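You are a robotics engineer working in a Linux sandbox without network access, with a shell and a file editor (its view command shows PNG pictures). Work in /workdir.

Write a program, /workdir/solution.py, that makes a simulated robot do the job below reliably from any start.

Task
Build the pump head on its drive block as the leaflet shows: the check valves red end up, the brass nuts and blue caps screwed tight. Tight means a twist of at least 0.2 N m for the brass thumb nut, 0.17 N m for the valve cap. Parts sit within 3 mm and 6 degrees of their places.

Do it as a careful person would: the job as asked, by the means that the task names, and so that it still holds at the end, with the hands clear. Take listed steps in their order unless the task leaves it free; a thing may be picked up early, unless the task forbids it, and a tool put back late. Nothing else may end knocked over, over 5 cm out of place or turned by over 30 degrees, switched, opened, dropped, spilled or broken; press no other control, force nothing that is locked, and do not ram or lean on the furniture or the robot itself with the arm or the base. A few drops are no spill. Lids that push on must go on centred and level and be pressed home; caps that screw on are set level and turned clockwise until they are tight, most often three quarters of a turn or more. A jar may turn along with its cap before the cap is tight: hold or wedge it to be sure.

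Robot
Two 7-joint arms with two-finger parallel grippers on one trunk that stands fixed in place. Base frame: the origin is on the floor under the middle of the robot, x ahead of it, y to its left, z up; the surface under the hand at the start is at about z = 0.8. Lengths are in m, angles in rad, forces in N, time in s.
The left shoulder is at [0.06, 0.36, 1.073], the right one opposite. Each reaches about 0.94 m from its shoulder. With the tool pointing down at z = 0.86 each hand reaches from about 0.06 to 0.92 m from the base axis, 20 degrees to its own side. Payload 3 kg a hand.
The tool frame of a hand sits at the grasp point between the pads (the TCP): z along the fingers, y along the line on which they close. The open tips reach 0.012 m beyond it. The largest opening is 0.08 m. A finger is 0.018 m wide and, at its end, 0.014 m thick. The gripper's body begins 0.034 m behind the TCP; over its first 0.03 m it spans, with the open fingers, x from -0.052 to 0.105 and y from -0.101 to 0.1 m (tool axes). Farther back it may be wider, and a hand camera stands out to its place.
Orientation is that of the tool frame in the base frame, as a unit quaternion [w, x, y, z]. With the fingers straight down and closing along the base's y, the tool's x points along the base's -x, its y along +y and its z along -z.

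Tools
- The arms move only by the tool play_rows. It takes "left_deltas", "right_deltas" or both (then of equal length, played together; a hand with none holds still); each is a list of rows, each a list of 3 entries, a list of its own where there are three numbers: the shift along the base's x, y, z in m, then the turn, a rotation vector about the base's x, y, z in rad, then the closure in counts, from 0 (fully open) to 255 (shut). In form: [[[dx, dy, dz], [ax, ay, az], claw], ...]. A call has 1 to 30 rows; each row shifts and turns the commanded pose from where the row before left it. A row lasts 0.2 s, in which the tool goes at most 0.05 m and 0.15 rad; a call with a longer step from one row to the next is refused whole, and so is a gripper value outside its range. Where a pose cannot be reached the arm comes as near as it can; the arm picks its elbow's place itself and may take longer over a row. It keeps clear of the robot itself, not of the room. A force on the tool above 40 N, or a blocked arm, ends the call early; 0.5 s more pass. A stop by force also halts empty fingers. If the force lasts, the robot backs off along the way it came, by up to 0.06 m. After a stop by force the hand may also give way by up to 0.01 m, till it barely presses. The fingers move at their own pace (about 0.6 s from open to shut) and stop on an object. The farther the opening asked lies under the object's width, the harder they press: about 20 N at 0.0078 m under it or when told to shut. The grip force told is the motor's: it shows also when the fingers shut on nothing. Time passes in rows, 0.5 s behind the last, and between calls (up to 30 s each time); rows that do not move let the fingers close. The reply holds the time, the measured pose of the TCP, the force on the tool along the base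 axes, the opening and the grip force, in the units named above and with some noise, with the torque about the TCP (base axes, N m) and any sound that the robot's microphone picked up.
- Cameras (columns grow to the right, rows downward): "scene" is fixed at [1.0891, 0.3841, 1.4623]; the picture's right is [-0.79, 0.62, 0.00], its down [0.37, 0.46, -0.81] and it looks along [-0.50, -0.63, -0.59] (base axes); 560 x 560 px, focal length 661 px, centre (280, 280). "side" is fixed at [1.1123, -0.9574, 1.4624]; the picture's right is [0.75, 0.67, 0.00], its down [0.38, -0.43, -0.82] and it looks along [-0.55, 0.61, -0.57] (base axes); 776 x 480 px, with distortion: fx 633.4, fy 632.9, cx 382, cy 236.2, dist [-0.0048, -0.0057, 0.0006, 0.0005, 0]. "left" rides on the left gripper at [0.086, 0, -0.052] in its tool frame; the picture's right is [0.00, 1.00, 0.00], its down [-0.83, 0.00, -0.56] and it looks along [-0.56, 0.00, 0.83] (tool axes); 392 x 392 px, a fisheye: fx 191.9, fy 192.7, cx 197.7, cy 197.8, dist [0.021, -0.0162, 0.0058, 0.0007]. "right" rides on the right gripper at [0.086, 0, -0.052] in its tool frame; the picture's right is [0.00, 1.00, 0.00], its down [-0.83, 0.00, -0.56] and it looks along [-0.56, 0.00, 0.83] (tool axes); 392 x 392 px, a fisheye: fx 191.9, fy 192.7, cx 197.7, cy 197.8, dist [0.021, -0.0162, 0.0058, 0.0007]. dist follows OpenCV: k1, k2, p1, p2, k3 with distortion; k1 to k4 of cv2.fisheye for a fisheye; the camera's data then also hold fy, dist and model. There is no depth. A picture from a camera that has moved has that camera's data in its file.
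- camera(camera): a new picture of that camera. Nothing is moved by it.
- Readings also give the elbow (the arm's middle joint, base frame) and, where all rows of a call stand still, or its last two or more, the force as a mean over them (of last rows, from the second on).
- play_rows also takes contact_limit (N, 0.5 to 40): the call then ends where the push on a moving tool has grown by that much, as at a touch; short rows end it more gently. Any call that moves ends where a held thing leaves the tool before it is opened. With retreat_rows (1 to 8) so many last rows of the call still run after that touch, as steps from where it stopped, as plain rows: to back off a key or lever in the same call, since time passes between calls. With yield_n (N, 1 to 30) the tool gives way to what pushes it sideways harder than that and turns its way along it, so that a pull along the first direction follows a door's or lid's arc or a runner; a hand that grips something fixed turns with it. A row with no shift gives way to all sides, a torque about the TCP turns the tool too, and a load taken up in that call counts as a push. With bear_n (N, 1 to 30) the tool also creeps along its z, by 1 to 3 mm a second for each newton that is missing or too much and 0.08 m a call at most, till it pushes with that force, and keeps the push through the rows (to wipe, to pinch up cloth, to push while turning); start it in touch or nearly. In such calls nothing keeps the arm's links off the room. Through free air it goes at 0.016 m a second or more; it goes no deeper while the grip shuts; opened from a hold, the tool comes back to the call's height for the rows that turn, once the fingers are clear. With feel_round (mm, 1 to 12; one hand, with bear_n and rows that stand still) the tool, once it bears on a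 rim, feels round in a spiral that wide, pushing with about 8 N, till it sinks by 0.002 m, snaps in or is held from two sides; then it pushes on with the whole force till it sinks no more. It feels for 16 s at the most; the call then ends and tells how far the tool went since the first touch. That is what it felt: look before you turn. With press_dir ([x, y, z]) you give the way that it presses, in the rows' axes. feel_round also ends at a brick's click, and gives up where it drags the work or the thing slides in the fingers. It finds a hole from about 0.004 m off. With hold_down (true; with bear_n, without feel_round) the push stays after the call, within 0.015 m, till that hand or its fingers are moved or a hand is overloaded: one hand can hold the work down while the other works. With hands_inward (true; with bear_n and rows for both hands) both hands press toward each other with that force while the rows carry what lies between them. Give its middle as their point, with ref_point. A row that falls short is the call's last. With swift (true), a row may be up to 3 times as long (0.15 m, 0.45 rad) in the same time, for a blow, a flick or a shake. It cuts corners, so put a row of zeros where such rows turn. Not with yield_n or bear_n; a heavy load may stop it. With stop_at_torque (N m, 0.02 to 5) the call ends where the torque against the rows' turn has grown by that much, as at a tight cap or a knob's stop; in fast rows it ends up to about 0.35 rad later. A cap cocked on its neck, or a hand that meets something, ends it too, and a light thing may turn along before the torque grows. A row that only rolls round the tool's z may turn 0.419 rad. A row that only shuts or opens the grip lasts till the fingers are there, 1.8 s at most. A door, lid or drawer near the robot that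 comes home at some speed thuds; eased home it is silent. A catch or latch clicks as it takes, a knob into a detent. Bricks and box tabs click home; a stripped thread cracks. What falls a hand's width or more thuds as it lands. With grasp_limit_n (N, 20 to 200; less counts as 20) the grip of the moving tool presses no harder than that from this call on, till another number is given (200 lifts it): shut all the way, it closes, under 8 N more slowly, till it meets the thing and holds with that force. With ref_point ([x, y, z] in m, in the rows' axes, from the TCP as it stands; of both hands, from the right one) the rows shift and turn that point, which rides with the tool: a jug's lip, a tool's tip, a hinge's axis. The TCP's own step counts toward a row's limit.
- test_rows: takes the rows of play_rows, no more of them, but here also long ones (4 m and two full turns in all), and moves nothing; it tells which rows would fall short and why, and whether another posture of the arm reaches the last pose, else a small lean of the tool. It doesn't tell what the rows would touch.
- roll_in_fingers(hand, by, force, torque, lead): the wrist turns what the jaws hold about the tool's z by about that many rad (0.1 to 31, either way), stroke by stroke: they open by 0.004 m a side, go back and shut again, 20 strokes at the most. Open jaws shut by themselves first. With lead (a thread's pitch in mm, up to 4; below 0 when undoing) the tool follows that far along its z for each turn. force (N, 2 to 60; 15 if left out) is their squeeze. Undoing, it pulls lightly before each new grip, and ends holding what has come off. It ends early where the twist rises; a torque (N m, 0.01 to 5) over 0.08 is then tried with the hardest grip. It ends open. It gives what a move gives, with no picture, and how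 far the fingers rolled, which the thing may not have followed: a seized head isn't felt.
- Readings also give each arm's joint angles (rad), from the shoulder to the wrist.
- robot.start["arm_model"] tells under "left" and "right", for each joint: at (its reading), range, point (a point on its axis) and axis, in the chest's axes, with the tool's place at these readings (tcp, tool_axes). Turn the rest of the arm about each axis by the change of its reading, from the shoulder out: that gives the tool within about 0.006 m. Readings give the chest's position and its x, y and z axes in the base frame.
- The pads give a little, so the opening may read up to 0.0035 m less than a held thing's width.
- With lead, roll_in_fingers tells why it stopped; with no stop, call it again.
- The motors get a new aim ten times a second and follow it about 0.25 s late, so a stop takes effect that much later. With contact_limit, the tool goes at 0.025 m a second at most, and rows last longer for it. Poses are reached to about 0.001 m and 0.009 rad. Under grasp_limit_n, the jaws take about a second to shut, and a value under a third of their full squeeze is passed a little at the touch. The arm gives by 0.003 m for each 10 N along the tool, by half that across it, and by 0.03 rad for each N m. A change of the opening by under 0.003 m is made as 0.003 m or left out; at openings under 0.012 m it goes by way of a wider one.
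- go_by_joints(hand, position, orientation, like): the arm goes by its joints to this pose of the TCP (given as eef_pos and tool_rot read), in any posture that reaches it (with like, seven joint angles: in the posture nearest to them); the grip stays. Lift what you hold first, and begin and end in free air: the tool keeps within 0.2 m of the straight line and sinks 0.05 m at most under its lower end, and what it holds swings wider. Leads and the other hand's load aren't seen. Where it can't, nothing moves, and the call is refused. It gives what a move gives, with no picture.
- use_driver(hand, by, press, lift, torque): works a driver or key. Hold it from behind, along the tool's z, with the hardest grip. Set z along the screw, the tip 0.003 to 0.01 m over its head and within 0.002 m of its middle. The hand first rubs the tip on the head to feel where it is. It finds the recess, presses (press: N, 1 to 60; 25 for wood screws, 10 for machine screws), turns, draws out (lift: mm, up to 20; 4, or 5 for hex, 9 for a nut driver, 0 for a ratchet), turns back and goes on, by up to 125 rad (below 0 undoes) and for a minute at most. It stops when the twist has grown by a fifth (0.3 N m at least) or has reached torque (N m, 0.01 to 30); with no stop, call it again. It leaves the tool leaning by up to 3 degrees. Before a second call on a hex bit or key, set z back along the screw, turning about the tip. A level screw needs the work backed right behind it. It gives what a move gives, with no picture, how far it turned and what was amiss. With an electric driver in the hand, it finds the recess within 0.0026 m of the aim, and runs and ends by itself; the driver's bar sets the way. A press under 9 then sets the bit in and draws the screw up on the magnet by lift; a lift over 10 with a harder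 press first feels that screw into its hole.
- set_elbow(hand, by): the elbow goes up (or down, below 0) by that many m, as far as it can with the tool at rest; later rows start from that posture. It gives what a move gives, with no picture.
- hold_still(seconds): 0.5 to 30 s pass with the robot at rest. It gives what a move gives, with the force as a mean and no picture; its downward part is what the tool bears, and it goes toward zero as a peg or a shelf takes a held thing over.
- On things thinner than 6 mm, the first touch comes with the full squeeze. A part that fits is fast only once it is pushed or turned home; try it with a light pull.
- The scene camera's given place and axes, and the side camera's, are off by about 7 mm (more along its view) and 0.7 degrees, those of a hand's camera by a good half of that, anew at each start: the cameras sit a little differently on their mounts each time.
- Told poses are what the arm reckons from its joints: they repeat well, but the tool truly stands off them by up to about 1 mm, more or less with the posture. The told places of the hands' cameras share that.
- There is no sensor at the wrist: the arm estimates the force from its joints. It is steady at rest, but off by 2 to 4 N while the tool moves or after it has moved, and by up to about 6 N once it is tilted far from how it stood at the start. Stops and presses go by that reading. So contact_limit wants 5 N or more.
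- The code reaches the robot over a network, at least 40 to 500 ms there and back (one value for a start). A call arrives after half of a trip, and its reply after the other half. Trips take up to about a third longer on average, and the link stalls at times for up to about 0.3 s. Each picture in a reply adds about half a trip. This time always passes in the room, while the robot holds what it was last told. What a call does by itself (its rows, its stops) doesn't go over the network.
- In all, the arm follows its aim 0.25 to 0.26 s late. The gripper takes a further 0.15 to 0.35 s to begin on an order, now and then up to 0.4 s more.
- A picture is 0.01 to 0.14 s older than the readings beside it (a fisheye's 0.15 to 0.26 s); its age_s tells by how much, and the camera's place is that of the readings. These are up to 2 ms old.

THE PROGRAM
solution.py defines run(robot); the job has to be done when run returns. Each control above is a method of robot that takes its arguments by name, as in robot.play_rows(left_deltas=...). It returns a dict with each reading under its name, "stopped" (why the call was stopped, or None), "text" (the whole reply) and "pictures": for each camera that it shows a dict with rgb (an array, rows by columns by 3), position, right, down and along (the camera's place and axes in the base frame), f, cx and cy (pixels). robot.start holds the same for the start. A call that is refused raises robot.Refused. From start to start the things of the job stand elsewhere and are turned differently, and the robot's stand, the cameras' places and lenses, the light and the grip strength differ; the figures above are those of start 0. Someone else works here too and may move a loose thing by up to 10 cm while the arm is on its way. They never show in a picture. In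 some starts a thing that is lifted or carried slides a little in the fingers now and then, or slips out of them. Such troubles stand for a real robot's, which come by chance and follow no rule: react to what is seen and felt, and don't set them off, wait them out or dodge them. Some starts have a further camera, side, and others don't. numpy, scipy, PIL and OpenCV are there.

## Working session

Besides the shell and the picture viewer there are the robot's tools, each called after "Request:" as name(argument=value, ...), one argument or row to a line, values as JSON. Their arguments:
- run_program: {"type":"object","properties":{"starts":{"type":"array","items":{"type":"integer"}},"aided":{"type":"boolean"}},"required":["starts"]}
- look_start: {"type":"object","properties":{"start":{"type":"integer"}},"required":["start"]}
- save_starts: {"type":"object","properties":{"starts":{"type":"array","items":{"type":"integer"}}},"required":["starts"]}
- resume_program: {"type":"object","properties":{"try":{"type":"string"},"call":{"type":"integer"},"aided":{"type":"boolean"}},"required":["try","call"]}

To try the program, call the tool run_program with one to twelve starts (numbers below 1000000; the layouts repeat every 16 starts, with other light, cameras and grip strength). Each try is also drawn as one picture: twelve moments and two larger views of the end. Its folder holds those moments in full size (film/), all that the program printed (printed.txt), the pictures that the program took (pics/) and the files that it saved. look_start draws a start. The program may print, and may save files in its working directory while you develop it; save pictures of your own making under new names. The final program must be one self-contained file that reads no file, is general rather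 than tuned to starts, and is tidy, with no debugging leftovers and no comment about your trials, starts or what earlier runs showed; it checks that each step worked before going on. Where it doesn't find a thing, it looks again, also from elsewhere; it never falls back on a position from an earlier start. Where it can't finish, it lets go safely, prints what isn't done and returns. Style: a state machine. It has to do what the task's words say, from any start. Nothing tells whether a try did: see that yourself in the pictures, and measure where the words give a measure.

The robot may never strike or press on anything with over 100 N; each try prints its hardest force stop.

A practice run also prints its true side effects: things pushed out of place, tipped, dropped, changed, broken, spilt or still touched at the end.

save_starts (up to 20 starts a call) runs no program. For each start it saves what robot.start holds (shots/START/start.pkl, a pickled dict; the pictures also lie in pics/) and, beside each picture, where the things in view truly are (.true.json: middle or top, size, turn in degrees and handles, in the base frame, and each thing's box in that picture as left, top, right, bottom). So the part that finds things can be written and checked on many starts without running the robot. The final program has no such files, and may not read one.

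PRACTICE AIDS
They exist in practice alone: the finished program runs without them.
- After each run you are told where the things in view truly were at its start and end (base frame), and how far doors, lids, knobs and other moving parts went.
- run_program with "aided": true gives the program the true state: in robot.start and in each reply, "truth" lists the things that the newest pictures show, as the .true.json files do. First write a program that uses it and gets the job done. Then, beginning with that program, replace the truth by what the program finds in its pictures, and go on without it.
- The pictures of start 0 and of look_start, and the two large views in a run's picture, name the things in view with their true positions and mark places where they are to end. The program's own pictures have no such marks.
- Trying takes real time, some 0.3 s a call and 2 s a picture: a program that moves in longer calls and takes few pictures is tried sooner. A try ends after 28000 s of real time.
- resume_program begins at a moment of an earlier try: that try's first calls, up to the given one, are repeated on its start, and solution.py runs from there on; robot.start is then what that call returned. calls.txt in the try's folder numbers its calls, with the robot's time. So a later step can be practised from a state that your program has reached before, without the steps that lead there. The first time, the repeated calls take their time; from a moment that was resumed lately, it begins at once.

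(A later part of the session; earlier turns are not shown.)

```bash
cd /workdir; cat src/40_arm.py src/50_plan.py
```

```text
# ---------------------------------------------------------------------------- the arms

FULL_OPENING = 0.08
UPPER_ARM, FOREARM, ELBOW_SET = 0.3266, 0.3928, 0.0825
WRIST_BACK, WRIST_ASIDE, LINK_RADIUS = 0.207, 0.088, 0.052
HAND_BOXES = [(np.array(low), np.array(high)) for low, high in (
    ((-0.023, -0.102, -0.055), (0.023, 0.102, -0.034)),  # palm
    ((-0.032, -0.102, -0.155), (0.032, 0.102, -0.055)),  # body
    ((-0.053, -0.019, -0.083), (-0.03, 0.019, -0.045)),  # box at the back
    ((0.068, -0.016, -0.083), (0.106, 0.016, -0.046)),  # camera
    ((0.03, -0.008, -0.1), (0.07, 0.008, -0.068)))]  # camera stalk
CARRY_HEIGHT = BENCH + 0.06
HIGH = BENCH + 0.34
STIFFNESS = 3300  # N for each m that the arm gives along the tool


def pose_of(stance):
    """The tool's pose for a stance: x, y, z, the heading of its camera side, lean and roll.

    The fingers lean toward the camera side, about the line on which they close.
    """
    pose = frame(stance[:3])
    pose[:3, :3] = Rotation.from_euler("ZYX", stance[3:] * [1, -1, 1] + [0, 0, math.pi]).as_matrix()
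    return pose


def stance_of(pose):
    yaw, pitch, roll = Rotation.from_matrix(pose[:3, :3]).as_euler("ZYX")
    return np.append(pose[:3, 3], [yaw, -pitch, wrap(roll - math.pi)])


def stance_at(point, yaw, lean=0.0, roll=0.0):
    return np.append(point, [yaw, lean, roll])


def stance_with_eye(eye, yaw, lean):
    return stance_at(eye - apply(pose_of(stance_at((0, 0, 0), yaw, lean)), CAMERA_AT), yaw, lean)


def raised(stance, by):
    return stance + [0, 0, by, 0, 0, 0]


def between(a, b, shift=0.04, turn=0.14):
    """Evenly spaced stances from just after a up to b."""
    count = max(1, math.ceil(norm(b[:3] - a[:3]) / shift), math.ceil(norm(b[3:] - a[3:]) / turn))
    return [a + (b - a) * (i + 1) / count for i in range(count)]


def box_gap(points, low, high):
    beyond = np.maximum(low - points, points - high)
    return norm(np.maximum(beyond, 0)) + np.minimum(beyond.max(-1), 0)


def line_gap(points, a, b):
    along = np.clip((points - a) @ (b - a) / ((b - a) @ (b - a)), 0, 1)
    return norm(points - a - along[:, None] * (b - a))


class Arm:
    """One arm: its reach, its room to move, its moves, its grip and its camera."""

    def __init__(self, robot, side, readings):
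        self.robot, self.side, self.readings = robot, side, readings
        model = robot.start["arm_model"][side]
        self.shoulder = np.add(robot.start["chest position"], model["point"][0])
        sign = math.copysign(1, np.dot(model["axis"][6], model["tool_axes"][2]))
        self.roll_range = sorted(sign * limit for limit in model["range"][6])
        self.mount = Mount()
        self.aim = self.pose
        self.claw = 0
        self.held, self.hold = None, None

    # Readings

    def reading(self, name):
        return self.readings[f"{self.side}_{name}"]

    @property
    def pose(self):
        turn = Rotation.from_quat(np.roll(self.reading("tool_rot"), -1))
        return frame(self.reading("eef_pos"), turn.as_rotvec())

    @property
    def stance(self):
        return stance_of(self.aim)

    @property
    def opening(self):
        return self.reading("grip_width")

    @property
    def grips(self):
        """Whether the fingers press on something between them."""
        return self.opening > 0.004 and self.reading("gripper_force") > 5

    @property
    def push(self):
        """The force with which the tool bears down."""
        return self.reading("force")[2]

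    def call(self, control, **arguments):
        reply = getattr(self.robot, control)(**arguments)
        self.readings.update(reply)
        if self.held:
            self.held.pose = self.pose @ self.hold
        return reply

    def look(self):
        picture = self.call("camera", camera=self.side)["pictures"][self.side]
        return View(picture, self.mount, self.pose, self.opening)

    def viewpoint(self, target, cloud, yaw, lean, slant, distance, yaw_cost=0.5):
        """The clear stance nearest to a wish: to see `target` from so far, at such a slant."""
        grid = grid_of(yaw + np.arange(-12, 12) * math.tau / 24, {lean, -0.25, 0.0, 0.3, 0.6},
                       {slant, -0.6, -0.3, 0.0, 0.3, 0.6, 0.9}, distance * np.array([1, 1.2, 1.5, 1.9, 2.4]))
        off_centre = grid[:, 2] + grid[:, 1] - CAMERA_SLANT
        grid = grid[(off_centre > -0.68) & (off_centre < 0.35)]
        cost = np.abs(grid - [yaw, lean, slant, distance]) @ [yaw_cost, 1.0, 1.0, 1.5 / distance]
        for yaw, lean, slant, distance in grid[np.argsort(cost)]:
            eye = target + distance * (math.sin(slant) * heading(yaw) + math.cos(slant) * UP)
            if norm(eye - self.shoulder) < 1.0:
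                stance = stance_with_eye(eye, yaw, lean)
                if self.can_take(stance, cloud, 0.085):
                    return stance
        return None

    # Reach and room

    def posture(self, pose):
        """Wrist, elbow, stretch to spare and the wrist's angle to spare, with the elbow up."""
        axis = pose[:3, 2]
        hub = pose[:3, 3] - WRIST_BACK * axis
        inward = back = unit(self.shoulder - hub)
        for _ in range(3):
            aside = back + 0.6 * inward
            aside = unit(aside - (aside @ axis) * axis)
            wrist = hub + WRIST_ASIDE * aside
            span = math.dist(wrist, self.shoulder)
            ahead = (wrist - self.shoulder) / span
            above = unit(UP - ahead[2] * ahead)
            out = (span ** 2 + UPPER_ARM ** 2 - FOREARM ** 2) / (2 * span)
            elbow = self.shoulder + out * ahead + math.sqrt(max(UPPER_ARM ** 2 - out ** 2, 0)) * above
            back = unit(elbow + ELBOW_SET * above - wrist)
        low, high = self.roll_range
        roll = math.atan2(-aside @ pose[:3, 1], aside @ pose[:3, 0])
        bend = math.atan2(back @ aside, -back @ axis)
        return (wrist, elbow, min(UPPER_ARM + FOREARM - span, span - 0.26),
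                min((high - low) / 2 - abs(wrap(roll - (high + low) / 2)), bend + 0.3))

    def easy_yaw(self, point):
        """The heading of the camera side with which the wrist is in the middle of its range."""
        return bearing(point, self.shoulder) - sum(self.roll_range) / 2

    def turn_to(self, yaw):
        """How far the upright tool has to turn to a heading, the way round that the wrist allows."""
        easy = self.easy_yaw(self.stance[:3])
        return wrap(yaw - easy) - wrap(self.stance[3] - easy)

    def spare_reach(self, stance):
        """How much farther the arm could stretch here; below 0 where it can't take the stance."""
        _, _, stretch, angle = self.posture(pose_of(stance))
        return stretch if angle > 0.12 else -1.0

    def room(self, stance, cloud, opening, load=True):
        """The least gap from the arm (and its load) to a cloud of points, and to the bench."""
        pose = pose_of(stance)
        low, high = np.array(HAND_BOXES + finger_boxes(opening)).transpose(1, 0, 2)
        floor = pose[2, 3] + np.minimum(low * pose[2, :3], high * pose[2, :3]).sum(1).min() - BENCH
        local = (cloud - pose[:3, 3]) @ pose[:3, :3]
        local = local[box_gap(local, low.min(0), high.max(0)) < (0.07 if self.held else 0.02)]
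        gaps = [box_gap(local[:, None], low, high).min(initial=0.02)]
        if self.held and load:
            shape, inside = self.held.shape, apply(inverse(self.hold), local)
            gaps.append(box_gap(inside, shape.low, shape.high).min(initial=0.03) - 0.01)
        wrist, elbow, _, _ = self.posture(pose)
        tall = cloud[cloud[:, 2] > min(wrist[2], pose[2, 3] - 0.15 * pose[2, 2]) - 0.1]
        cheek = wrist + 0.08 * unit(np.cross(pose[:3, 2], wrist - pose[:3, 3]))
        for a, b in ((apply(pose, (0, 0, -0.15)), apply(pose, (0, 0, -0.24))),
                     (wrist, cheek), (cheek, elbow), ((wrist + elbow) / 2, elbow)):
            gaps.append(line_gap(tall, a, b).min(initial=1.0) - LINK_RADIUS)
        return min(gaps), floor

    def can_take(self, stance, cloud, over_bench=0.012):
        if self.spare_reach(stance) < 0.004:
            return False
        gap, floor = self.room(stance, cloud, self.opening)
        return gap > 0.012 and floor > over_bench

    def holding(self, part, hold, width):
        """A stand-in for this arm with a part in its fingers, to plan with."""
        arm = copy.copy(self)
        arm.readings = {**self.readings, f"{self.side}_grip_width": width}
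        arm.held, arm.hold = part, hold
        return arm

    def lowest_point(self, stance):
        """The height of the finger tips, or of the load's underside."""
        tips = stance[2] - 0.015
        if not self.held:
            return tips
        return min(tips, apply(pose_of(stance) @ self.hold, self.held.shape.cloud)[:, 2].min())

    # Moves

    def rows(self, stances):
        poses = [self.aim] + [pose_of(stance) for stance in stances]
        return {f"{self.side}_deltas": [
            [(b[:3, 3] - a[:3, 3]).tolist(), turn_between(a, b).tolist(), self.claw]
            for a, b in zip(poses, poses[1:])]}

    def play(self, stances, **options):
        """Plays rows through the stances.  Returns why the robot stopped early, or None."""
        for first in range(0, len(stances), 30):
            batch = stances[first:first + 30]
            reply = self.call("play_rows", **self.rows(batch), **options)
            if reply["stopped"] or "out of reach" in reply["text"]:
                self.aim = self.pose
                return reply["stopped"] or "out of reach"
            self.aim = pose_of(batch[-1])
        return None

    def glide(self, stances):
        """Goes through stances in free air, and comes to rest at the last."""
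        for _ in range(3):
            stop = self.play(stances + stances[-1:] * 2)
            if stop:
                raise Trouble(f"the {self.side} arm did not get through ({stop})")
            if norm(self.pose[:3, 3] - stances[-1][:3]) < 0.002:
                return
            self.aim = self.pose
            stances = self.line_to(stances[-1])
        raise Trouble(f"the {self.side} arm fell short")

    def line_to(self, goal, step=0.02):
        start = self.stance
        return between(start, np.append(goal[:3], start[3:] + wrap(goal[3:] - start[3:])), step)

    def lifted(self, stance, height):
        """The stance raised to carry its load over the bench, and on to a height if in reach."""
        stance = raised(stance, max(0.0, CARRY_HEIGHT - self.lowest_point(stance)))
        while stance[2] < height and self.spare_reach(raised(stance, 0.01)) > 0.002:
            stance = raised(stance, 0.01)
        return stance

    def routes(self, start, goal):
        """Ways to a goal, the plainest first: up, across (perhaps by a further point) and down."""
        turn = wrap(goal[3] - start[3])
        middle = (start[:2] + goal[:2]) / 2
        inward = unit(self.shoulder[:2] - middle)
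        detours = [middle + inward * a + inward[::-1] * [b, -b] for a, b in (
            (0, 0), (0.1, 0), (-0.1, 0), (0.1, 0.15), (0.1, -0.15), (-0.15, 0.15), (-0.15, -0.15))]
        for height in BENCH + np.array([0, 0.1, 0.13, 0.16, 0.2, 0.25, 0.3, 0.35, 0.4]):
            ends = [(self.lifted(start, height), self.lifted(end, height), end) for end in (
                goal + [0, 0, 0, start[3] + by - goal[3], 0, 0]
                for by in (turn, turn - math.copysign(math.tau, turn)))]
            yield from ends
            if height > BENCH + 0.15:
                for (first, last, end), detour, share in itertools.product(ends, detours, (1, 0, 0.5)):
                    turned = (first + share * (last - first))[3:]
                    yield first, np.concatenate([detour, [height], turned]), last, end

    def clear_ways(self, start, goal, cloud, most=None):
        """The routes to a goal that are within reach and clear of the cloud, row by row."""
        for first, *further, end in itertools.islice(self.routes(start, goal), most):
            legs = zip([first] + further, further)
            across = [first] + [s for a, b in legs for s in between(a, b, 0.02, 0.1)]
            upward = between(start, first, 0.02)[1:] + between(across[-1], end, 0.02)
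            if (all(self.spare_reach(s) > 0.001 for s in across + upward)
                    and all(min(self.room(s, cloud, self.opening)) > 0.01 for s in across)
                    and all(self.room(s, cloud, self.opening, False)[0] > 0 for s in upward)):
                corners, way = [start, first] + further + [end], []
                for a, b in zip(corners, corners[1:]):
                    if norm(b - a) > 1e-4:
                        way += between(a, b, 0.04 if norm((b - a)[:2]) > 1e-4 else 0.025) + [b]
                yield way or [end]

    def try_travel(self, goal, cloud):
        """Goes to a stance by a clear way.  Tells whether there was one."""
        for way in itertools.islice(self.clear_ways(self.stance, goal, cloud), 12):
            if "every row is in reach" in self.robot.test_rows(**self.rows(thinned(np.array(way), 30)))["text"]:
                self.glide(way)
                sag = self.posture(self.pose)[1][2] - self.reading("elbow")[2]
                if sag > 0.04:
                    self.call("set_elbow", hand=self.side, by=float(sag))
                return True
        return False

    def travel(self, goal, cloud):
        if not self.try_travel(goal, cloud):
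            raise Trouble(f"the {self.side} arm has no clear way")

    def settle(self, goal):
        """Trims the pose in free air.  The arm ignores tiny steps, so each goes by a small hop."""
        target = pose_of(goal)
        self.play(self.line_to(goal))
        for _ in range(3):
            miss, twist = self.pose[:3, 3] - goal[:3], turn_between(target, self.pose)
            if norm(miss * [1, 1, 0.4]) < 0.0005 and norm(twist * [0.5, 0.5, 1]) < 0.004:
                return
            self.aim = nudged(target, 0.7 * miss, 0.7 * twist)
            self.play([goal + [0, 0, 0.003, 0.02, 0, 0], goal])

    def feel_toward(self, goal, step=0.004, limit=7):
        """Goes straight to a stance close by, till it touches.  Returns how far it fell short."""
        short = norm(self.pose[:3, 3] - goal[:3])
        for attempt in range(4):
            stop = self.play(self.line_to(goal, step), contact_limit=limit)
            before, short = short, norm(self.pose[:3, 3] - goal[:3])
            if not stop or short < 0.0015 or (attempt and short > before - 0.001):
                break
            step = 0.002
        return short

    def feel_round(self):
        """Bears down lightly and feels for the hole under the load."""
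        stop = self.play([self.stance] * 3, bear_n=8, press_dir=[0, 0, -1], feel_round=3)
        self.aim = self.pose if stop else nudged(self.pose, -UP * max(0.0, self.push) / STIFFNESS)

    def press(self, force):
        """Goes down step by step till it bears with about that force."""
        for _ in range(10):
            missing = min(force - self.push, 12)
            if missing < 2.5:
                return
            if self.play([raised(self.stance, -missing / STIFFNESS)]):
                break
        raise Trouble(f"the {self.side} hand could not press as it should")

    def rise(self, by):
        self.glide(between(self.stance, raised(self.stance, by), 0.015))

    def roll_by(self, angle, lift=0.0, step=0.35, **options):
        """Turns the upright tool on the spot.  Tells whether a twist stopped it."""
        stop = self.play(between(self.stance, self.stance + [0, 0, lift, angle, 0, 0], turn=step), **options)
        if stop and not options:
            raise Trouble(f"the {self.side} wrist did not get round ({stop})")
        return bool(stop) and "torque" in stop

    def roll_to(self, goal):
        """Turns the empty hand on the spot and then shifts it a little, to a stance."""
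        if norm(self.pose[:3, 3] - self.aim[:3, 3]) > 0.0015:
            self.aim = self.pose
        self.roll_by(self.turn_to(goal[3]))
        self.play(self.line_to(goal, 0.01))

    def open_to(self, opening):
        self.claw = int(np.clip(round(255 * (1 - opening / FULL_OPENING)), 0, 255))
        self.play([self.stance])

    def open_wide(self, cloud):
        """Opens the fingers all the way, at a height where they have the room."""
        if self.claw:
            by = next((by for by in np.arange(0, 0.2, 0.01)
                       if self.room(raised(self.stance, by), cloud, FULL_OPENING)[0] > 0.005), 0.2)
            if by:
                self.rise(by)
            self.open_to(FULL_OPENING)

    def release(self, opening):
        self.held = None
        self.open_to(opening)

# ---------------------------------------------------------------------------- planning

# How each kind of part is gripped and fitted, in the leaflet's order.  `width` lies between the
# pads and `grip` is the height of the grasp point over the part's foot.  `places` lie along the
# block, on the `base` part.  The foot meets the base at the height `entry`, slides in as far as
# `stop` and ends at `seat`: by itself, along a thread of some `pitch` till it takes a `twist`,
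# or under the finger tips, which then stand `tips` apart on its top.
Fitting = namedtuple("Fitting", "shape width grip places base entry stop seat tips pitch twist",
                     defaults=(0, 0, 0))
BORES, STUDS = (-BORE_X, BORE_X), (-STUD_X, STUD_X)
FITTINGS = (
    Fitting(PISTON, 0.0138, 0.037, BORES, BLOCK, 0.05, 0.036, 0.026),
    Fitting(PLATE, 0.032, 0.022, (0,), BLOCK, 0.105, 0.0525, 0.05),
    Fitting(SEAL, 0.0138, 0.0138, BORES, PLATE, 0.092, 0.069, 0.068),
    Fitting(HEAD, 0.032, 0.022, (0,), BLOCK, 0.105, 0.068, 0.068),
    Fitting(NUT, 0.0256, 0.016, STUDS, BLOCK, 0.105, 0.1018, 0.096, 0.016, 0.001, 0.2),
    Fitting(VALVE, 0.0098, 0.026, BORES, HEAD, 0.11, 0.098, 0.096),
    Fitting(CAP, 0.0226, 0.024, BORES, HEAD, 0.12, 0.1084, 0.104, 0.013, 0.0015, 0.17),
    Fitting(LINK, 0.063, 0.025, (0,), HEAD, 0.13, 0.127, 0.122, 0.055))
LEANS = (0.0, 0.2, -0.2, 0.35, -0.35, 0.48, -0.48, 0.58, -0.58, 0.7, 0.8)
SLANTS = tuple(itertools.product(LEANS, (0.0, 0.12, -0.12, 0.24, -0.24)))
PLUMB, NEAR_PLUMB = ((0.0, 0.0),), ((0.0, 0.0), (0.2, 0.0), (-0.2, 0.0))
ALL_ROUND = np.arange(24) * math.tau / 24
PLAY = 0.017  # how much wider than a part the fingers open
PAD = 0.007  # how far beyond the grasp point the pads take hold
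PLUG_WIDTH = 0.013
STROKE = 3.0  # the most that the wrist turns in one go

Grasp = namedtuple("Grasp", "cost arm stance hold width")


def near(cloud, point, distance):
    return cloud[norm(cloud[:, :2] - point[:2]) < distance]


def turns_of(shape):
    """The turns about its axis that leave a part looking the same."""
    return ALL_ROUND if shape.is_round else np.array([0, math.pi])


def over_bench(arm, stance, opening):
    """The stance, raised if the hand would otherwise touch the bench."""
    return raised(stance, max(0.0, 0.0018 - arm.room(stance, np.zeros((0, 3)), opening)[1]))


def handles(fitting):
    """Where a part can be gripped: the offset along it, the camera side's heading, and the width."""
    shape, width = fitting.shape, fitting.width
    if shape is LINK:
        return ([(0, yaw + math.pi / 2, width) for yaw in turns_of(shape)]
                + [(x, yaw, PLUG_WIDTH) for x in BORES for yaw in ALL_ROUND])
    offsets = {PLATE: (0, 0.008, -0.008, 0.02, -0.02, 0.035, -0.035), HEAD: (0, 0.006, -0.006)}
    return [(x, yaw, width) for x in offsets.get(shape, (0,)) for yaw in turns_of(shape)]


def grasps(arm, part, fitting, cloud, slants=SLANTS, gap=0.003):
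    """The clear ways for an arm to grip a part, the plainest first.

    A grasp that is rolled tips the part as the pads close on it.
    """
    easy = arm.easy_yaw(part.middle) - yaw_of(part.pose)
    for cost, x, yaw, width, lean, roll in sorted(
            (max(lean, -1.5 * lean) + 5 * abs(roll) + 15 * abs(x) + 0.08 * abs(wrap(yaw - easy)),
             x, yaw, width, lean, roll)
            for (x, yaw, width), (lean, roll) in itertools.product(handles(fitting), slants)):
        stance = stance_at(apply(part.pose, (x, 0, fitting.grip - PAD)), yaw + yaw_of(part.pose), lean, roll)
        stance[:3] -= PAD * pose_of(stance)[:3, 2]
        if arm.spare_reach(stance) < gap or arm.spare_reach(raised(stance, 0.07)) < gap:
            continue
        stance = over_bench(arm, stance, width + PLAY)
        if all(arm.room(raised(stance, by), cloud, width + PLAY, False)[0] > gap for by in (0, 0.02, 0.04, 0.06)):
            level = nudged(pose_of(stance), turn=-roll * pose_of(stance)[:3, 0],
                           about=apply(pose_of(stance), (0, 0, PAD)))
            yield Grasp(cost, arm, stance, inverse(level) @ part.pose, width)


def placings(arm, shape, hold, pose, cloud, opening, rise, yaw, gap=0.002):
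    """The turns about its axis in which a held part can be put at a pose, those near `yaw` first."""
    stances = {turn: stance_of(pose @ upright(0, 0, 0, turn) @ inverse(hold)) for turn in turns_of(shape)}
    for turn in sorted(stances, key=lambda t: abs(wrap(stances[t][3] - yaw))):
        way = [raised(stances[turn], by) for by in (0, rise / 3, rise)]
        if (all(arm.spare_reach(stance) > gap for stance in way)
                and all(arm.room(stance, cloud, opening, False)[0] > gap for stance in way)):
            yield turn


def side_gap(shape, pose, cloud):
    """The room around a shape that stands on the bench."""
    return box_gap(apply(inverse(pose), cloud) * [1, 1, 0], shape.low, shape.high).min(initial=1.0)


def free_spots(shape, start, builder, cloud):
    """Poses on the bench with room for a part, in the builder's reach, the nearest first."""
    spots = grid_of(np.arange(0.44, 0.84, 0.02), np.arange(-0.6, 0.61, 0.02), [BENCH])
    away = norm((spots - builder.shoulder)[:, :2])
    spots = spots[(away > 0.42) & (away < 0.77)]
    gaps = KDTree(cloud[:, :2]).query(spots[:, :2])[0]
    cost = norm(spots - start[:3, 3]) + 2 * np.maximum(0.07 - gaps, 0)
    turns = (0,) if shape.is_round else np.array([0, 1, -1, 2, -2, 3]) * math.pi / 6
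    for spot, gap in zip(spots[np.argsort(cost)], gaps[np.argsort(cost)]):
        for turn in turns if gap > 0.04 else ():
            pose = upright(*spot, yaw_of(start) + turn)
            if side_gap(shape, pose, near(cloud, spot, 0.15)) > 0.025:
                yield pose


def clear_sector(arm, stance, sink, cloud, opening):
    """The headings between which the hand can turn on the spot while it sinks by so much."""
    def clear(yaw):
        turned = stance_at(stance[:3], yaw)
        return all(arm.spare_reach(s) > 0.001 and arm.room(s, cloud, opening, False)[0] > 0.0015
                   for s in (turned, raised(turned, -sink)))

    low, high = ([stance[3], *itertools.takewhile(clear, stance[3] + sign * ALL_ROUND[1:])][-1]
                 for sign in BOTH)
    easy = stance[3] + wrap(arm.easy_yaw(stance[:3]) - stance[3])
    middle = min(max(easy, low + STROKE / 2), high - STROKE / 2)
    return max(low, middle - STROKE / 2), min(high, middle + STROKE / 2)


def touching(arm, point):
    """The least leaning stance in which the shut finger tips touch a point from above."""
    outward = bearing(arm.shoulder, point)
    for lean in np.arange(0.3, 0.91, 0.05):
        stance = stance_at(point - 0.002 * heading(outward) + 0.015 * UP, outward, lean)
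        if min(arm.spare_reach(raised(stance, by)) for by in (-0.004, 0.06)) > 0.002:
            return stance
    return None


def drag_way(arm, part, cloud):
    """The stances that draw a bar toward the arm by its top, so that nothing is in the way."""
    top = apply(part.pose, (0, 0, part.shape.solids[0].high[2]))
    inward = bearing(top, arm.shoulder)
    for length, beyond, turn in grid_of((0.09, 0.07, 0.05), (0.008, 0), (0, 0.3, -0.3, 0.6, -0.6)):
        shifts = np.linspace(0, length, 10)[:, None] * heading(inward + turn)
        way = [touching(arm, top - beyond * heading(inward) + shift) for shift in shifts]
        if all(stance is not None and arm.room(stance, cloud, 0.0)[0] > 0.004
               and side_gap(part.shape, nudged(part.pose, shift), cloud) > 0.012
               for stance, shift in zip(way, shifts)):
            return way
    raise Trouble(f"the {part.shape.name} cannot be drawn nearer")
```

```bash
cd /workdir; cat src/60_job.py
```

```text
# ---------------------------------------------------------------------------- the job

ON_BLOCK = np.array([0.0006, 0.0006, 0.0004, 0.001, 0.001, 0.007])
SEATED = np.array([0.001, 0.001, 0.003, 0.002, 0.002, 0.01])
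IN_HAND = np.array([0.0002, 0.0006, 0.0002, 0.002, 0.004, 0.003])
SLID = np.array([0.004, 0.0006, 0.004, 0.004, 0.1, 0.004])
OVERHEAD = 0.13
TIPS = 0.012  # how far the finger tips reach beyond the grasp point
MOST_TRIES, MOST_TWISTS = 14, 4

# Places of the left camera over the bench (mirrored for the right one), high up and lower down.
HIGH_LOOKS = ((0.45, 0.5, math.pi), (0.45, 0.15, math.pi), (0.72, 0.15, -1.57), (0.72, 0.5, -1.57))
LOW_LOOKS = ((0.48, 0.1), (0.66, 0.1), (0.85, 0.1), (0.85, 0.33), (0.66, 0.33), (0.48, 0.33),
             (0.52, 0.56), (0.78, 0.56))
# Looks at the block: heading against the way out from the shoulder, lean, slant and distance.
BLOCK_LOOKS = ((-1.57, 0, 0.55, 0.17), (3.14, 0, 0.55, 0.17), (3.14, 0.4, 0, 0.17),
               (3.14, -0.3, 0.8, 0.2), (1.57, 0, 0, 0.14), (1.57, 0, 0.55, 0.17))


def find_slide(shape, hold, views):
    """The pose between the pads that best explains the views of a part that may have slid."""
    finds = []
    for x, z, turn in grid_of((-0.004, 0, 0.004), (0, 0.004), (-0.2, 0, 0.2)):
        thing = Thing(shape, nudged(hold, (x, 0, z), (0, turn, 0), PAD * UP))
        fit([thing], views, SLID)
        finds.append(Find(support(thing, views), thing))
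    return ranked(finds)[0]


class Job:
    """The state machine.  Each state is a method that returns the next state."""

    def __init__(self, robot):
        self.robot = robot
        readings = dict(robot.start)
        self.arms = [Arm(robot, side, readings) for side in ("left", "right")]
        self.arm = self.builder = None
        self.scene = Scene()
        self.survey_views = []
        self.steps = [(fitting, x) for fitting in FITTINGS for x in fitting.places]
        self.fitting = self.x = self.part = self.grasp = self.spot = self.turn = None
        self.lost_at = None
        self.tries = self.twists = 0

    def run(self):
        state = self.survey
        while state:
            try:
                state = state()
            except (Trouble, self.robot.Refused) as trouble:
                print(f"{state.__name__}: {trouble}")
                self.tries += 1
                state = self.recover
            if state and self.tries > MOST_TRIES:
                state = self.finish

    # Where things belong

    def base(self):
        return self.scene.all_of(self.fitting.base)[0]

    def place_at(self, height, turn=0.0):
        """The pose of the present part over its place, with its foot so high on the block."""
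        base = self.base().pose
        x, y, _ = apply(base, (self.x, 0, 0))
        return upright(x, y, self.scene.block.pose[2, 3] + height, yaw_of(base) + turn)

    def holding_at(self, pose):
        return stance_of(pose @ inverse(self.arm.hold))

    def foot_height(self):
        return self.part.pose[2, 3] - self.scene.block.pose[2, 3]

    def obstacles(self):
        return self.scene.cloud(*(arm.held for arm in self.arms))

    # Looking

    def nearest_arm(self, point):
        return min(self.arms, key=lambda arm: norm(arm.shoulder - point))

    def use(self, arm):
        """Makes this the working arm, with the other one out of its way."""
        if self.arm not in (arm, None):
            self.park(self.arm)
        self.arm = arm

    def park(self, arm):
        side = math.copysign(0.55, arm.shoulder[1])
        arm.travel(stance_at((0.46, side, HIGH + 0.04), math.pi), self.obstacles())

    def look_at(self, target, yaw=None, lean=0.3, slant=0.0, distance=0.24):
        """A view of a point, from as near to the wish as the arm can get; none if it can't."""
        arm, cloud = self.arm, self.obstacles()
        wish = (arm.stance[3], lean, slant, distance, 0.1) if yaw is None else (yaw, lean, slant, distance)
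        stance = arm.viewpoint(target, cloud, *wish)
        return [arm.look()] if stance is not None and arm.try_travel(stance, cloud) else []

    def views_about(self, stance):
        """Views from both sides of a stance and then from the stance itself, where the arm ends."""
        arm, cloud = self.arm, self.obstacles()
        while min(arm.room(stance, cloud, arm.opening)) < 0.011 and stance[2] < HIGH:
            stance = raised(stance, 0.005)
        ahead, aside = heading(stance[3] + np.array([0, math.pi / 2]))
        views = []
        for a, b, c in ((-0.06, 0.04, 0), (-0.06, -0.04, 0), (-0.06, 0, 0.02), (0, 0.06, 0),
                        (0, -0.06, 0), (0.04, 0.04, 0), (0.04, -0.04, 0), (0, 0, 0.05)):
            other = np.append(stance[:3] + a * ahead + b * aside + c * UP, stance[3:])
            if len(views) < 2 and arm.can_take(other, cloud) and arm.try_travel(other, cloud):
                views.append(self.look())
        arm.travel(stance, cloud)
        return views + [self.look()]

    def look(self):
        """A view from where the arm stands, in which any load has to sit as it did."""
        view = self.arm.look()
        if self.arm.held:
            self.check_hold(view)
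        return view

    def check_hold(self, view):
        """Makes sure that the part still sits in the fingers as it did, and returns its hold."""
        arm = self.arm
        if abs(arm.opening - self.grasp.width) > 0.0035:
            raise Trouble(f"the {self.part.shape.name} is not in the fingers")
        views = [view.in_hand()]
        kept = Thing(self.part.shape, arm.hold)
        fit([kept], views, IN_HAND, reach=3)
        note("hold", kept, views)
        merit, slid = find_slide(self.part.shape, arm.hold, views)
        note("slide", merit, slid, kept, views)
        moved = norm(apply(slid.pose, slid.shape.cloud) - kept.cloud()).max()
        if merit > support(kept, views) + 0.12 and moved > 0.0015:
            arm.hold = slid.pose
            raise Trouble(f"the {self.part.shape.name} has slid in the fingers")
        return kept.pose

    def lose(self, thing):
        print(f"the {thing.shape.name} is not where it was")
        self.lost_at = thing.middle
        self.tries += 1
        return self.search

    # Planning

    def ways_to_fit(self, hold, gap=0.002):
        fitting, builder = self.fitting, self.builder
        return placings(builder, fitting.shape, hold, self.place_at(fitting.stop),
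                        self.scene.cloud(self.part), fitting.width + 0.009, OVERHEAD - fitting.stop,
                        builder.easy_yaw(self.scene.block.middle), gap)

    def direct_grasp(self, part, cloud, slants, gap):
        """The plainest grasp from which the builder can fit the part, or None."""
        for grasp in grasps(self.builder, part, self.fitting, cloud, slants, gap):
            if (grasp.cost < 0.5 and grasp.width == self.fitting.width
                    and next(self.ways_to_fit(grasp.hold), None) is not None):
                return grasp
        return None

    def find_spot(self, arm, start):
        """A pose on the bench where a laden arm can put its part, for the builder to take."""
        shape, cloud = self.fitting.shape, self.scene.cloud(self.part)
        spots = itertools.islice(free_spots(shape, self.part.pose, self.builder, cloud), 400)
        poses = (pose @ upright(0, 0, 0, turn) for pose in spots for turn in itertools.islice(
            placings(arm, shape, arm.hold, pose, cloud, arm.opening + PLAY, 0.07, start[3], 0.008), 1))
        handy = (pose for pose in poses if self.direct_grasp(Thing(shape, pose), cloud, PLUMB, 0.01))
        for pose in itertools.islice(handy, 0, 40, 4):
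            if next(arm.clear_ways(start, stance_of(pose @ inverse(arm.hold)), cloud, 12), None):
                return pose
        return None

    # States: finding the things

    def survey(self):
        """Looks over the bench from high up, for the block and the leaflet."""
        self.arm, self.survey_views = None, []
        for arm in self.arms:
            arm.rise(max(0.0, HIGH - arm.stance[2]))
            self.park(arm)
        shift = 0.05 * heading(2.4 * self.tries) * bool(self.tries)
        for arm in self.arms:
            self.use(arm)
            side = math.copysign(1, arm.shoulder[1])
            for x, y, yaw in HIGH_LOOKS:
                stance = stance_with_eye(shift + (x, side * y, 0), side * yaw, 0.3)
                if arm.try_travel(raised(stance, HIGH - stance[2]), NOTHING):
                    self.survey_views.append(arm.look())
        self.scene.find_landmarks(self.survey_views)
        return self.calibrate

    def calibrate(self):
        """Looks at the block from all round with each camera."""
        block = self.scene.block
        self.survey_views = []
        for arm in reversed(self.arms):
            self.use(arm)
            top = apply(block.pose, (0, 0, 0.05))
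            outward = bearing(arm.shoulder, top)
            views = [view for yaw, *wish in BLOCK_LOOKS for view in self.look_at(top, outward + yaw, *wish)]
            if len(views) < 3 or not self.scene.calibrate(block, views):
                raise Trouble(f"the {arm.side} camera does not agree with the drive block")
            self.survey_views += views
        self.builder = self.nearest_arm(block.middle)
        return self.sweep

    def sweep(self):
        """Looks over the whole bench from lower down, and takes stock of the parts."""
        views, self.survey_views = self.survey_views, []
        shift = 0.05 * heading(2.4 * self.tries) * bool(self.tries)
        for arm in sorted(self.arms, key=lambda arm: arm is not self.arm):
            self.use(arm)
            arm.open_wide(self.obstacles())
            for x, y in LOW_LOOKS:
                views += self.look_at(shift + (x, math.copysign(y, arm.shoulder[1]), BENCH))
        self.scene.check_stock(views, WORK_AREA)
        self.scene.take_stock(views, WORK_AREA)
        if self.scene.missing() and self.tries < 2:
            self.tries += 1
            return self.sweep
        return self.choose

    def search(self):
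        """Looks around the place where something went astray."""
        centre = np.append(self.lost_at[:2], BENCH)
        if not self.arm.held:
            if norm(centre - self.arm.shoulder) > 0.9:
                self.use(self.nearest_arm(centre))
            self.arm.open_wide(self.obstacles())
        views = self.look_at(centre, distance=0.2)
        for angle in np.arange(4) * math.pi / 2 + 0.8 * self.tries:
            views += self.look_at(centre + 0.08 * heading(angle), distance=0.2)
        self.scene.check_stock(views, around(centre, 0.12), self.arm.held)
        self.scene.take_stock(views, around(centre, 0.2))
        return self.choose

    # States: fetching a part

    def choose(self):
        """Goes on with the present step, or takes up the next."""
        if not self.steps:
            return self.finish
        if self.arm.held:
            return self.carry
        if self.part and self.part.fitted:
            return self.inspect
        self.fitting, self.x = self.steps[0]
        if self.loose_parts():
            return self.plan
        print(f"no {self.fitting.shape.name} is known")
        self.tries += 3
        return self.sweep

    def loose_parts(self):
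        """The parts of the present kind that are yet to be fitted, the handiest first."""
        loose = [thing for thing in self.scene.all_of(self.fitting.shape) if not thing.fitted]
        return sorted(loose, key=lambda thing: norm(thing.middle - self.scene.block.middle))

    def plan(self):
        """Finds a grasp from which a part can be fitted, else one to bring it within reach."""
        cloud, self.spot = self.scene.cloud(), None
        for self.part in self.loose_parts():
            self.grasp = self.direct_grasp(self.part, cloud, PLUMB if self.fitting.pitch else NEAR_PLUMB, 0.004)
            if self.grasp:
                return self.approach
        for self.part in self.loose_parts():
            options = [grasp for arm in self.arms
                       for grasp in itertools.islice(grasps(arm, self.part, self.fitting, cloud), 6)]
            for grasp in sorted(options, key=lambda g: g.cost + 0.3 * (g.arm is not self.builder)):
                self.grasp = grasp
                self.spot = self.find_spot(grasp.arm.holding(self.part, grasp.hold, grasp.width), grasp.stance)
                if self.spot is not None:
                    return self.approach
        return self.drag

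    def approach(self):
        """Goes over the part and measures it from close by."""
        self.use(self.grasp.arm)
        self.arm.open_wide(self.obstacles())
        part, before = self.part, self.part.pose
        views = self.views_about(raised(self.grasp.stance, 0.055))
        if not self.scene.measure(part, views):
            return self.lose(part)
        part.pose = upright(*part.pose[:3, 3], yaw_of(part.pose))
        self.grasp = self.grasp._replace(
            stance=stance_of(part.pose @ inverse(before) @ pose_of(self.grasp.stance)))
        return self.pick

    def pick(self):
        """Grips the part and lifts it."""
        arm, part, (_, _, stance, hold, width) = self.arm, self.part, self.grasp
        arm.open_to(width + PLAY)
        arm.glide(arm.line_to(raised(stance, 0.04)))
        if arm.feel_toward(stance, 0.005) > 0.004:
            raise Trouble(f"something is in the way of the {part.shape.name}")
        arm.settle(stance)
        view = arm.look()
        note("between", part, view)
        if support(part, [view], self.scene.things) < 0.2:
            raise Trouble(f"the {part.shape.name} is not between the fingers")
        arm.open_to(0)
        miss = apply(inverse(pose_of(stance)), arm.pose[:3, 3])
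        arm.held, arm.hold = part, nudged(hold, -miss * [1, 0, 1])
        arm.rise(0.025)
        arm.hold[1, 3] = self.check_hold(arm.look())[1, 3]
        return self.carry if self.spot is None else self.set_down

    def set_down(self):
        """Puts the part down on its free spot of the bench."""
        arm, part = self.arm, self.part
        stance = self.holding_at(self.spot)
        arm.travel(raised(stance, 0.015), self.obstacles())
        self.look()
        arm.feel_toward(raised(stance, -0.002), 0.002, 6)
        arm.release(self.grasp.width + PLAY)
        part.pose = upright(*part.pose[:2, 3], BENCH, yaw_of(part.pose))
        arm.rise(0.05)
        self.tries += 1
        return self.plan

    def drag(self):
        """Draws a bar that no hand can grip toward the robot, under the finger tips."""
        part = self.part
        if part.shape not in (PLATE, HEAD):
            raise Trouble(f"no hand can get at the {part.shape.name}")
        self.use(self.nearest_arm(part.middle))
        arm = self.arm
        arm.open_wide(self.obstacles())
        cloud = self.scene.cloud(part)
        views = self.views_about(raised(drag_way(arm, part, cloud)[0], 0.06))
        if not self.scene.measure(part, views):
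            return self.lose(part)
        first, *way = drag_way(arm, part, cloud)
        arm.open_to(0)
        arm.travel(raised(first, 0.015), self.obstacles())
        arm.press(12)
        sunk = arm.stance[2] - first[2]
        note("drag", first, way[-1], sunk, arm.push)
        arm.play([raised(stance, sunk) for stance in way for _ in range(2)])
        note("dragged", arm.push)
        arm.rise(0.04)
        part.pose = nudged(part.pose, (way[-1] - first)[:3])
        self.lost_at = part.middle
        self.tries += 2
        return self.search

    # States: fitting a part

    def carry(self):
        """Brings the part over its place, and measures the place from there."""
        self.turn = next(self.ways_to_fit(self.arm.hold, 0.0), None)
        if self.turn is None:
            raise Trouble("the hand has no room at the block")
        height = max(OVERHEAD, self.fitting.entry + 0.022)
        views = self.views_about(self.holding_at(self.place_at(height, self.turn)))
        return self.insert if self.measure_place(views) else self.lose(self.scene.block)

    def measure_place(self, views):
        """Refines the poses of the block and of the part that the present one sits on."""
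        if not self.scene.measure(self.scene.block, views):
            return False
        if self.base().fitted:
            self.scene.measure(self.base(), views, ON_BLOCK)
        return True

    def insert(self):
        """Lowers the part onto its place; where it catches on a rim, it feels for the hole."""
        arm, fitting = self.arm, self.fitting
        over, home = (self.holding_at(self.place_at(height, self.turn))
                      for height in (fitting.entry + 0.004, fitting.stop))
        if arm.feel_toward(over, 0.005) > 0.004:
            raise Trouble("something is in the way over the block")
        arm.settle(over)
        view = self.look()
        note("over", self.scene.block, view)
        arm.feel_toward(home, 0.003)
        note("insert", self.foot_height(), arm.push)
        for attempt in range(4):
            if self.foot_height() < fitting.stop + 0.0018 and (attempt or not fitting.pitch):
                break
            if attempt == 3:
                raise Trouble(f"the {self.part.shape.name} does not go in")
            arm.feel_round()
            note("felt", self.foot_height(), arm.push)
        self.look()
        self.twists = 0
        return self.screw if fitting.pitch else self.let_go

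    def screw(self):
        """Turns the part down its thread, stroke by stroke, and half a turn against its seat."""
        arm, fitting, part = self.arm, self.fitting, self.part
        opening, gripped = fitting.width + 0.007, arm.held is part
        arm.held, part.fitted = None, True
        x, y, z = arm.pose[:3, 3] if gripped else apply(part.pose, (0, 0, fitting.grip))
        lowest = self.place_at(fitting.seat)[2, 3] + fitting.grip
        drop = fitting.stop - fitting.seat if gripped else max(0.0, z - lowest)
        to_turn = math.tau * (drop / fitting.pitch + 0.6)
        low, high = clear_sector(arm, stance_at((x, y, z), arm.stance[3]), drop, self.scene.cloud(part), opening)
        note("sector", low, high, x, y, z)
        if high - low < 0.4:
            raise Trouble(f"the hand has no room to turn the {part.shape.name}")
        while to_turn > 0:
            if not gripped:
                arm.open_to(opening)
                arm.roll_to(stance_at((x, y, z), high))
                arm.open_to(0)
                if abs(arm.opening - fitting.width) > 0.0035:
                    raise Trouble(f"the {part.shape.name} is not on its thread")
            angle = np.clip(-arm.turn_to(low), 0, max(to_turn, 0.5))
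            sink = np.clip(z - lowest, 0, fitting.pitch * angle / math.tau)
            arm.roll_by(-angle, -sink)
            gripped, z, to_turn = False, z - sink, to_turn - angle
            note("stroke", arm.push)
        part.pose = upright(x, y, lowest - fitting.grip)
        arm.open_to(opening)
        return self.tighten

    def bear_on_top(self, yaw, force):
        """Presses the finger tips on the part's top.  Returns how far it stands over its seat."""
        arm, fitting = self.arm, self.fitting
        top = top_of(fitting.shape.painted, self.place_at(fitting.seat)) + TIPS
        over = stance_at((*self.part.pose[:2, 3], top + fitting.stop - fitting.seat + 0.002), yaw)
        arm.rise(max(0.0, over[2] - arm.stance[2]))
        arm.roll_to(over)
        arm.open_to(fitting.tips)
        arm.settle(over)
        arm.press(force)
        return arm.pose[2, 3] - top

    def tighten(self):
        """Twists the part tight under the finger tips, which pass on more than the pads do."""
        arm, fitting = self.arm, self.fitting
        low, high = clear_sector(arm, arm.stance, 0.0, self.scene.cloud(self.part), fitting.width + 0.007)
        proud = self.bear_on_top(high, 26)
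        end = max(low, high - 1.4)
        felt = arm.roll_by(arm.turn_to(end), step=0.07, stop_at_torque=fitting.twist + 0.03)
        note("twist", proud, arm.push, felt)
        if felt:
            arm.press(26)
            arm.roll_by(arm.turn_to(end), step=0.07)
        note("twisted", arm.push)
        arm.rise(0.02)
        self.twists += 1
        self.part.pose = nudged(self.part.pose, proud * UP)
        self.part.tight = felt and proud < 0.0015
        if self.part.tight or self.twists == MOST_TWISTS:
            return self.inspect
        return self.screw

    def let_go(self):
        self.arm.release(self.fitting.width + 0.009)
        self.part.pose, self.part.fitted = self.place_at(self.fitting.seat, self.turn), True
        if self.fitting.tips:
            return self.push_home
        self.arm.rise(0.03)
        return self.inspect

    def push_home(self):
        """Presses both plugs of the link into the caps."""
        proud = self.bear_on_top(self.arm.stance[3], 15)
        note("push", proud, self.arm.push)
        for force in (22, 29, 35):
            self.arm.press(force)
            note("push", self.arm.pose[2, 3], self.arm.push)
        self.arm.rise(0.04)
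        return self.inspect

    def inspect(self):
        """Checks by sight that the part sits at its place."""
        self.use(self.builder)
        arm, fitting, part = self.arm, self.fitting, self.part
        arm.open_wide(self.obstacles())
        over = self.place_at(fitting.seat + fitting.grip + 0.05)[:3, 3]
        views = self.views_about(stance_at(over, arm.stance[3]))
        if not self.measure_place(views):
            return self.lose(self.scene.block)
        part.pose = seat = self.place_at(fitting.seat, self.turn)
        if not self.scene.measure(part, views, SEATED):
            part.fitted = False
            return self.lose(part)
        note("seated", (part.pose - seat)[:3, 3])
        if fitting.pitch and not part.tight and self.twists < MOST_TWISTS:
            return self.screw
        self.steps.pop(0)
        self.part, self.tries = None, 0
        return self.choose

    # States: trouble, and the end

    def recover(self):
        """Gets the hand clear after a setback, puts down what it holds, and looks again."""
        for arm in self.arms:
            arm.aim = arm.pose
        if self.builder is None:
            return self.survey
        arm = self.arm
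        if arm.held and arm.grips:
            self.spot = self.find_spot(arm, arm.stance)
            if self.spot is None:
                raise Trouble(f"there is no room to put the {arm.held.shape.name} down")
            return self.set_down
        self.back_off()
        if self.part is None:
            return self.sweep
        self.lost_at = self.part.middle
        return self.search

    def back_off(self):
        """Lets go of what the fingers grip, and lifts the hand."""
        arm = self.arm
        arm.held = None
        if arm.grips:
            arm.open_to(arm.opening + 0.009)
        arm.rise(arm.lifted(arm.stance, min(arm.stance[2] + 0.05, HIGH))[2] - arm.stance[2])

    def finish(self):
        """Takes the hands away, and tells what is not done."""
        arm = self.arm = self.arm or self.arms[0]
        try:
            if arm.held and arm.grips:
                arm.feel_toward(raised(arm.stance, BENCH - arm.lowest_point(arm.stance)))
            self.back_off()
            self.park(arm)
        except (Trouble, self.robot.Refused) as trouble:
            print(f"finish: {trouble}")
        for fitting, _ in self.steps:
            print(f"not done: a {fitting.shape.name} is not fitted")
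        for thing in self.scene.all_of(NUT) + self.scene.all_of(CAP):
            if thing.fitted and not thing.tight:
                print(f"not done: a {thing.shape.name} was not felt to be tight")
        if not self.steps:
            print("all parts are fitted")


def run(robot):
    Job(robot).run()
```

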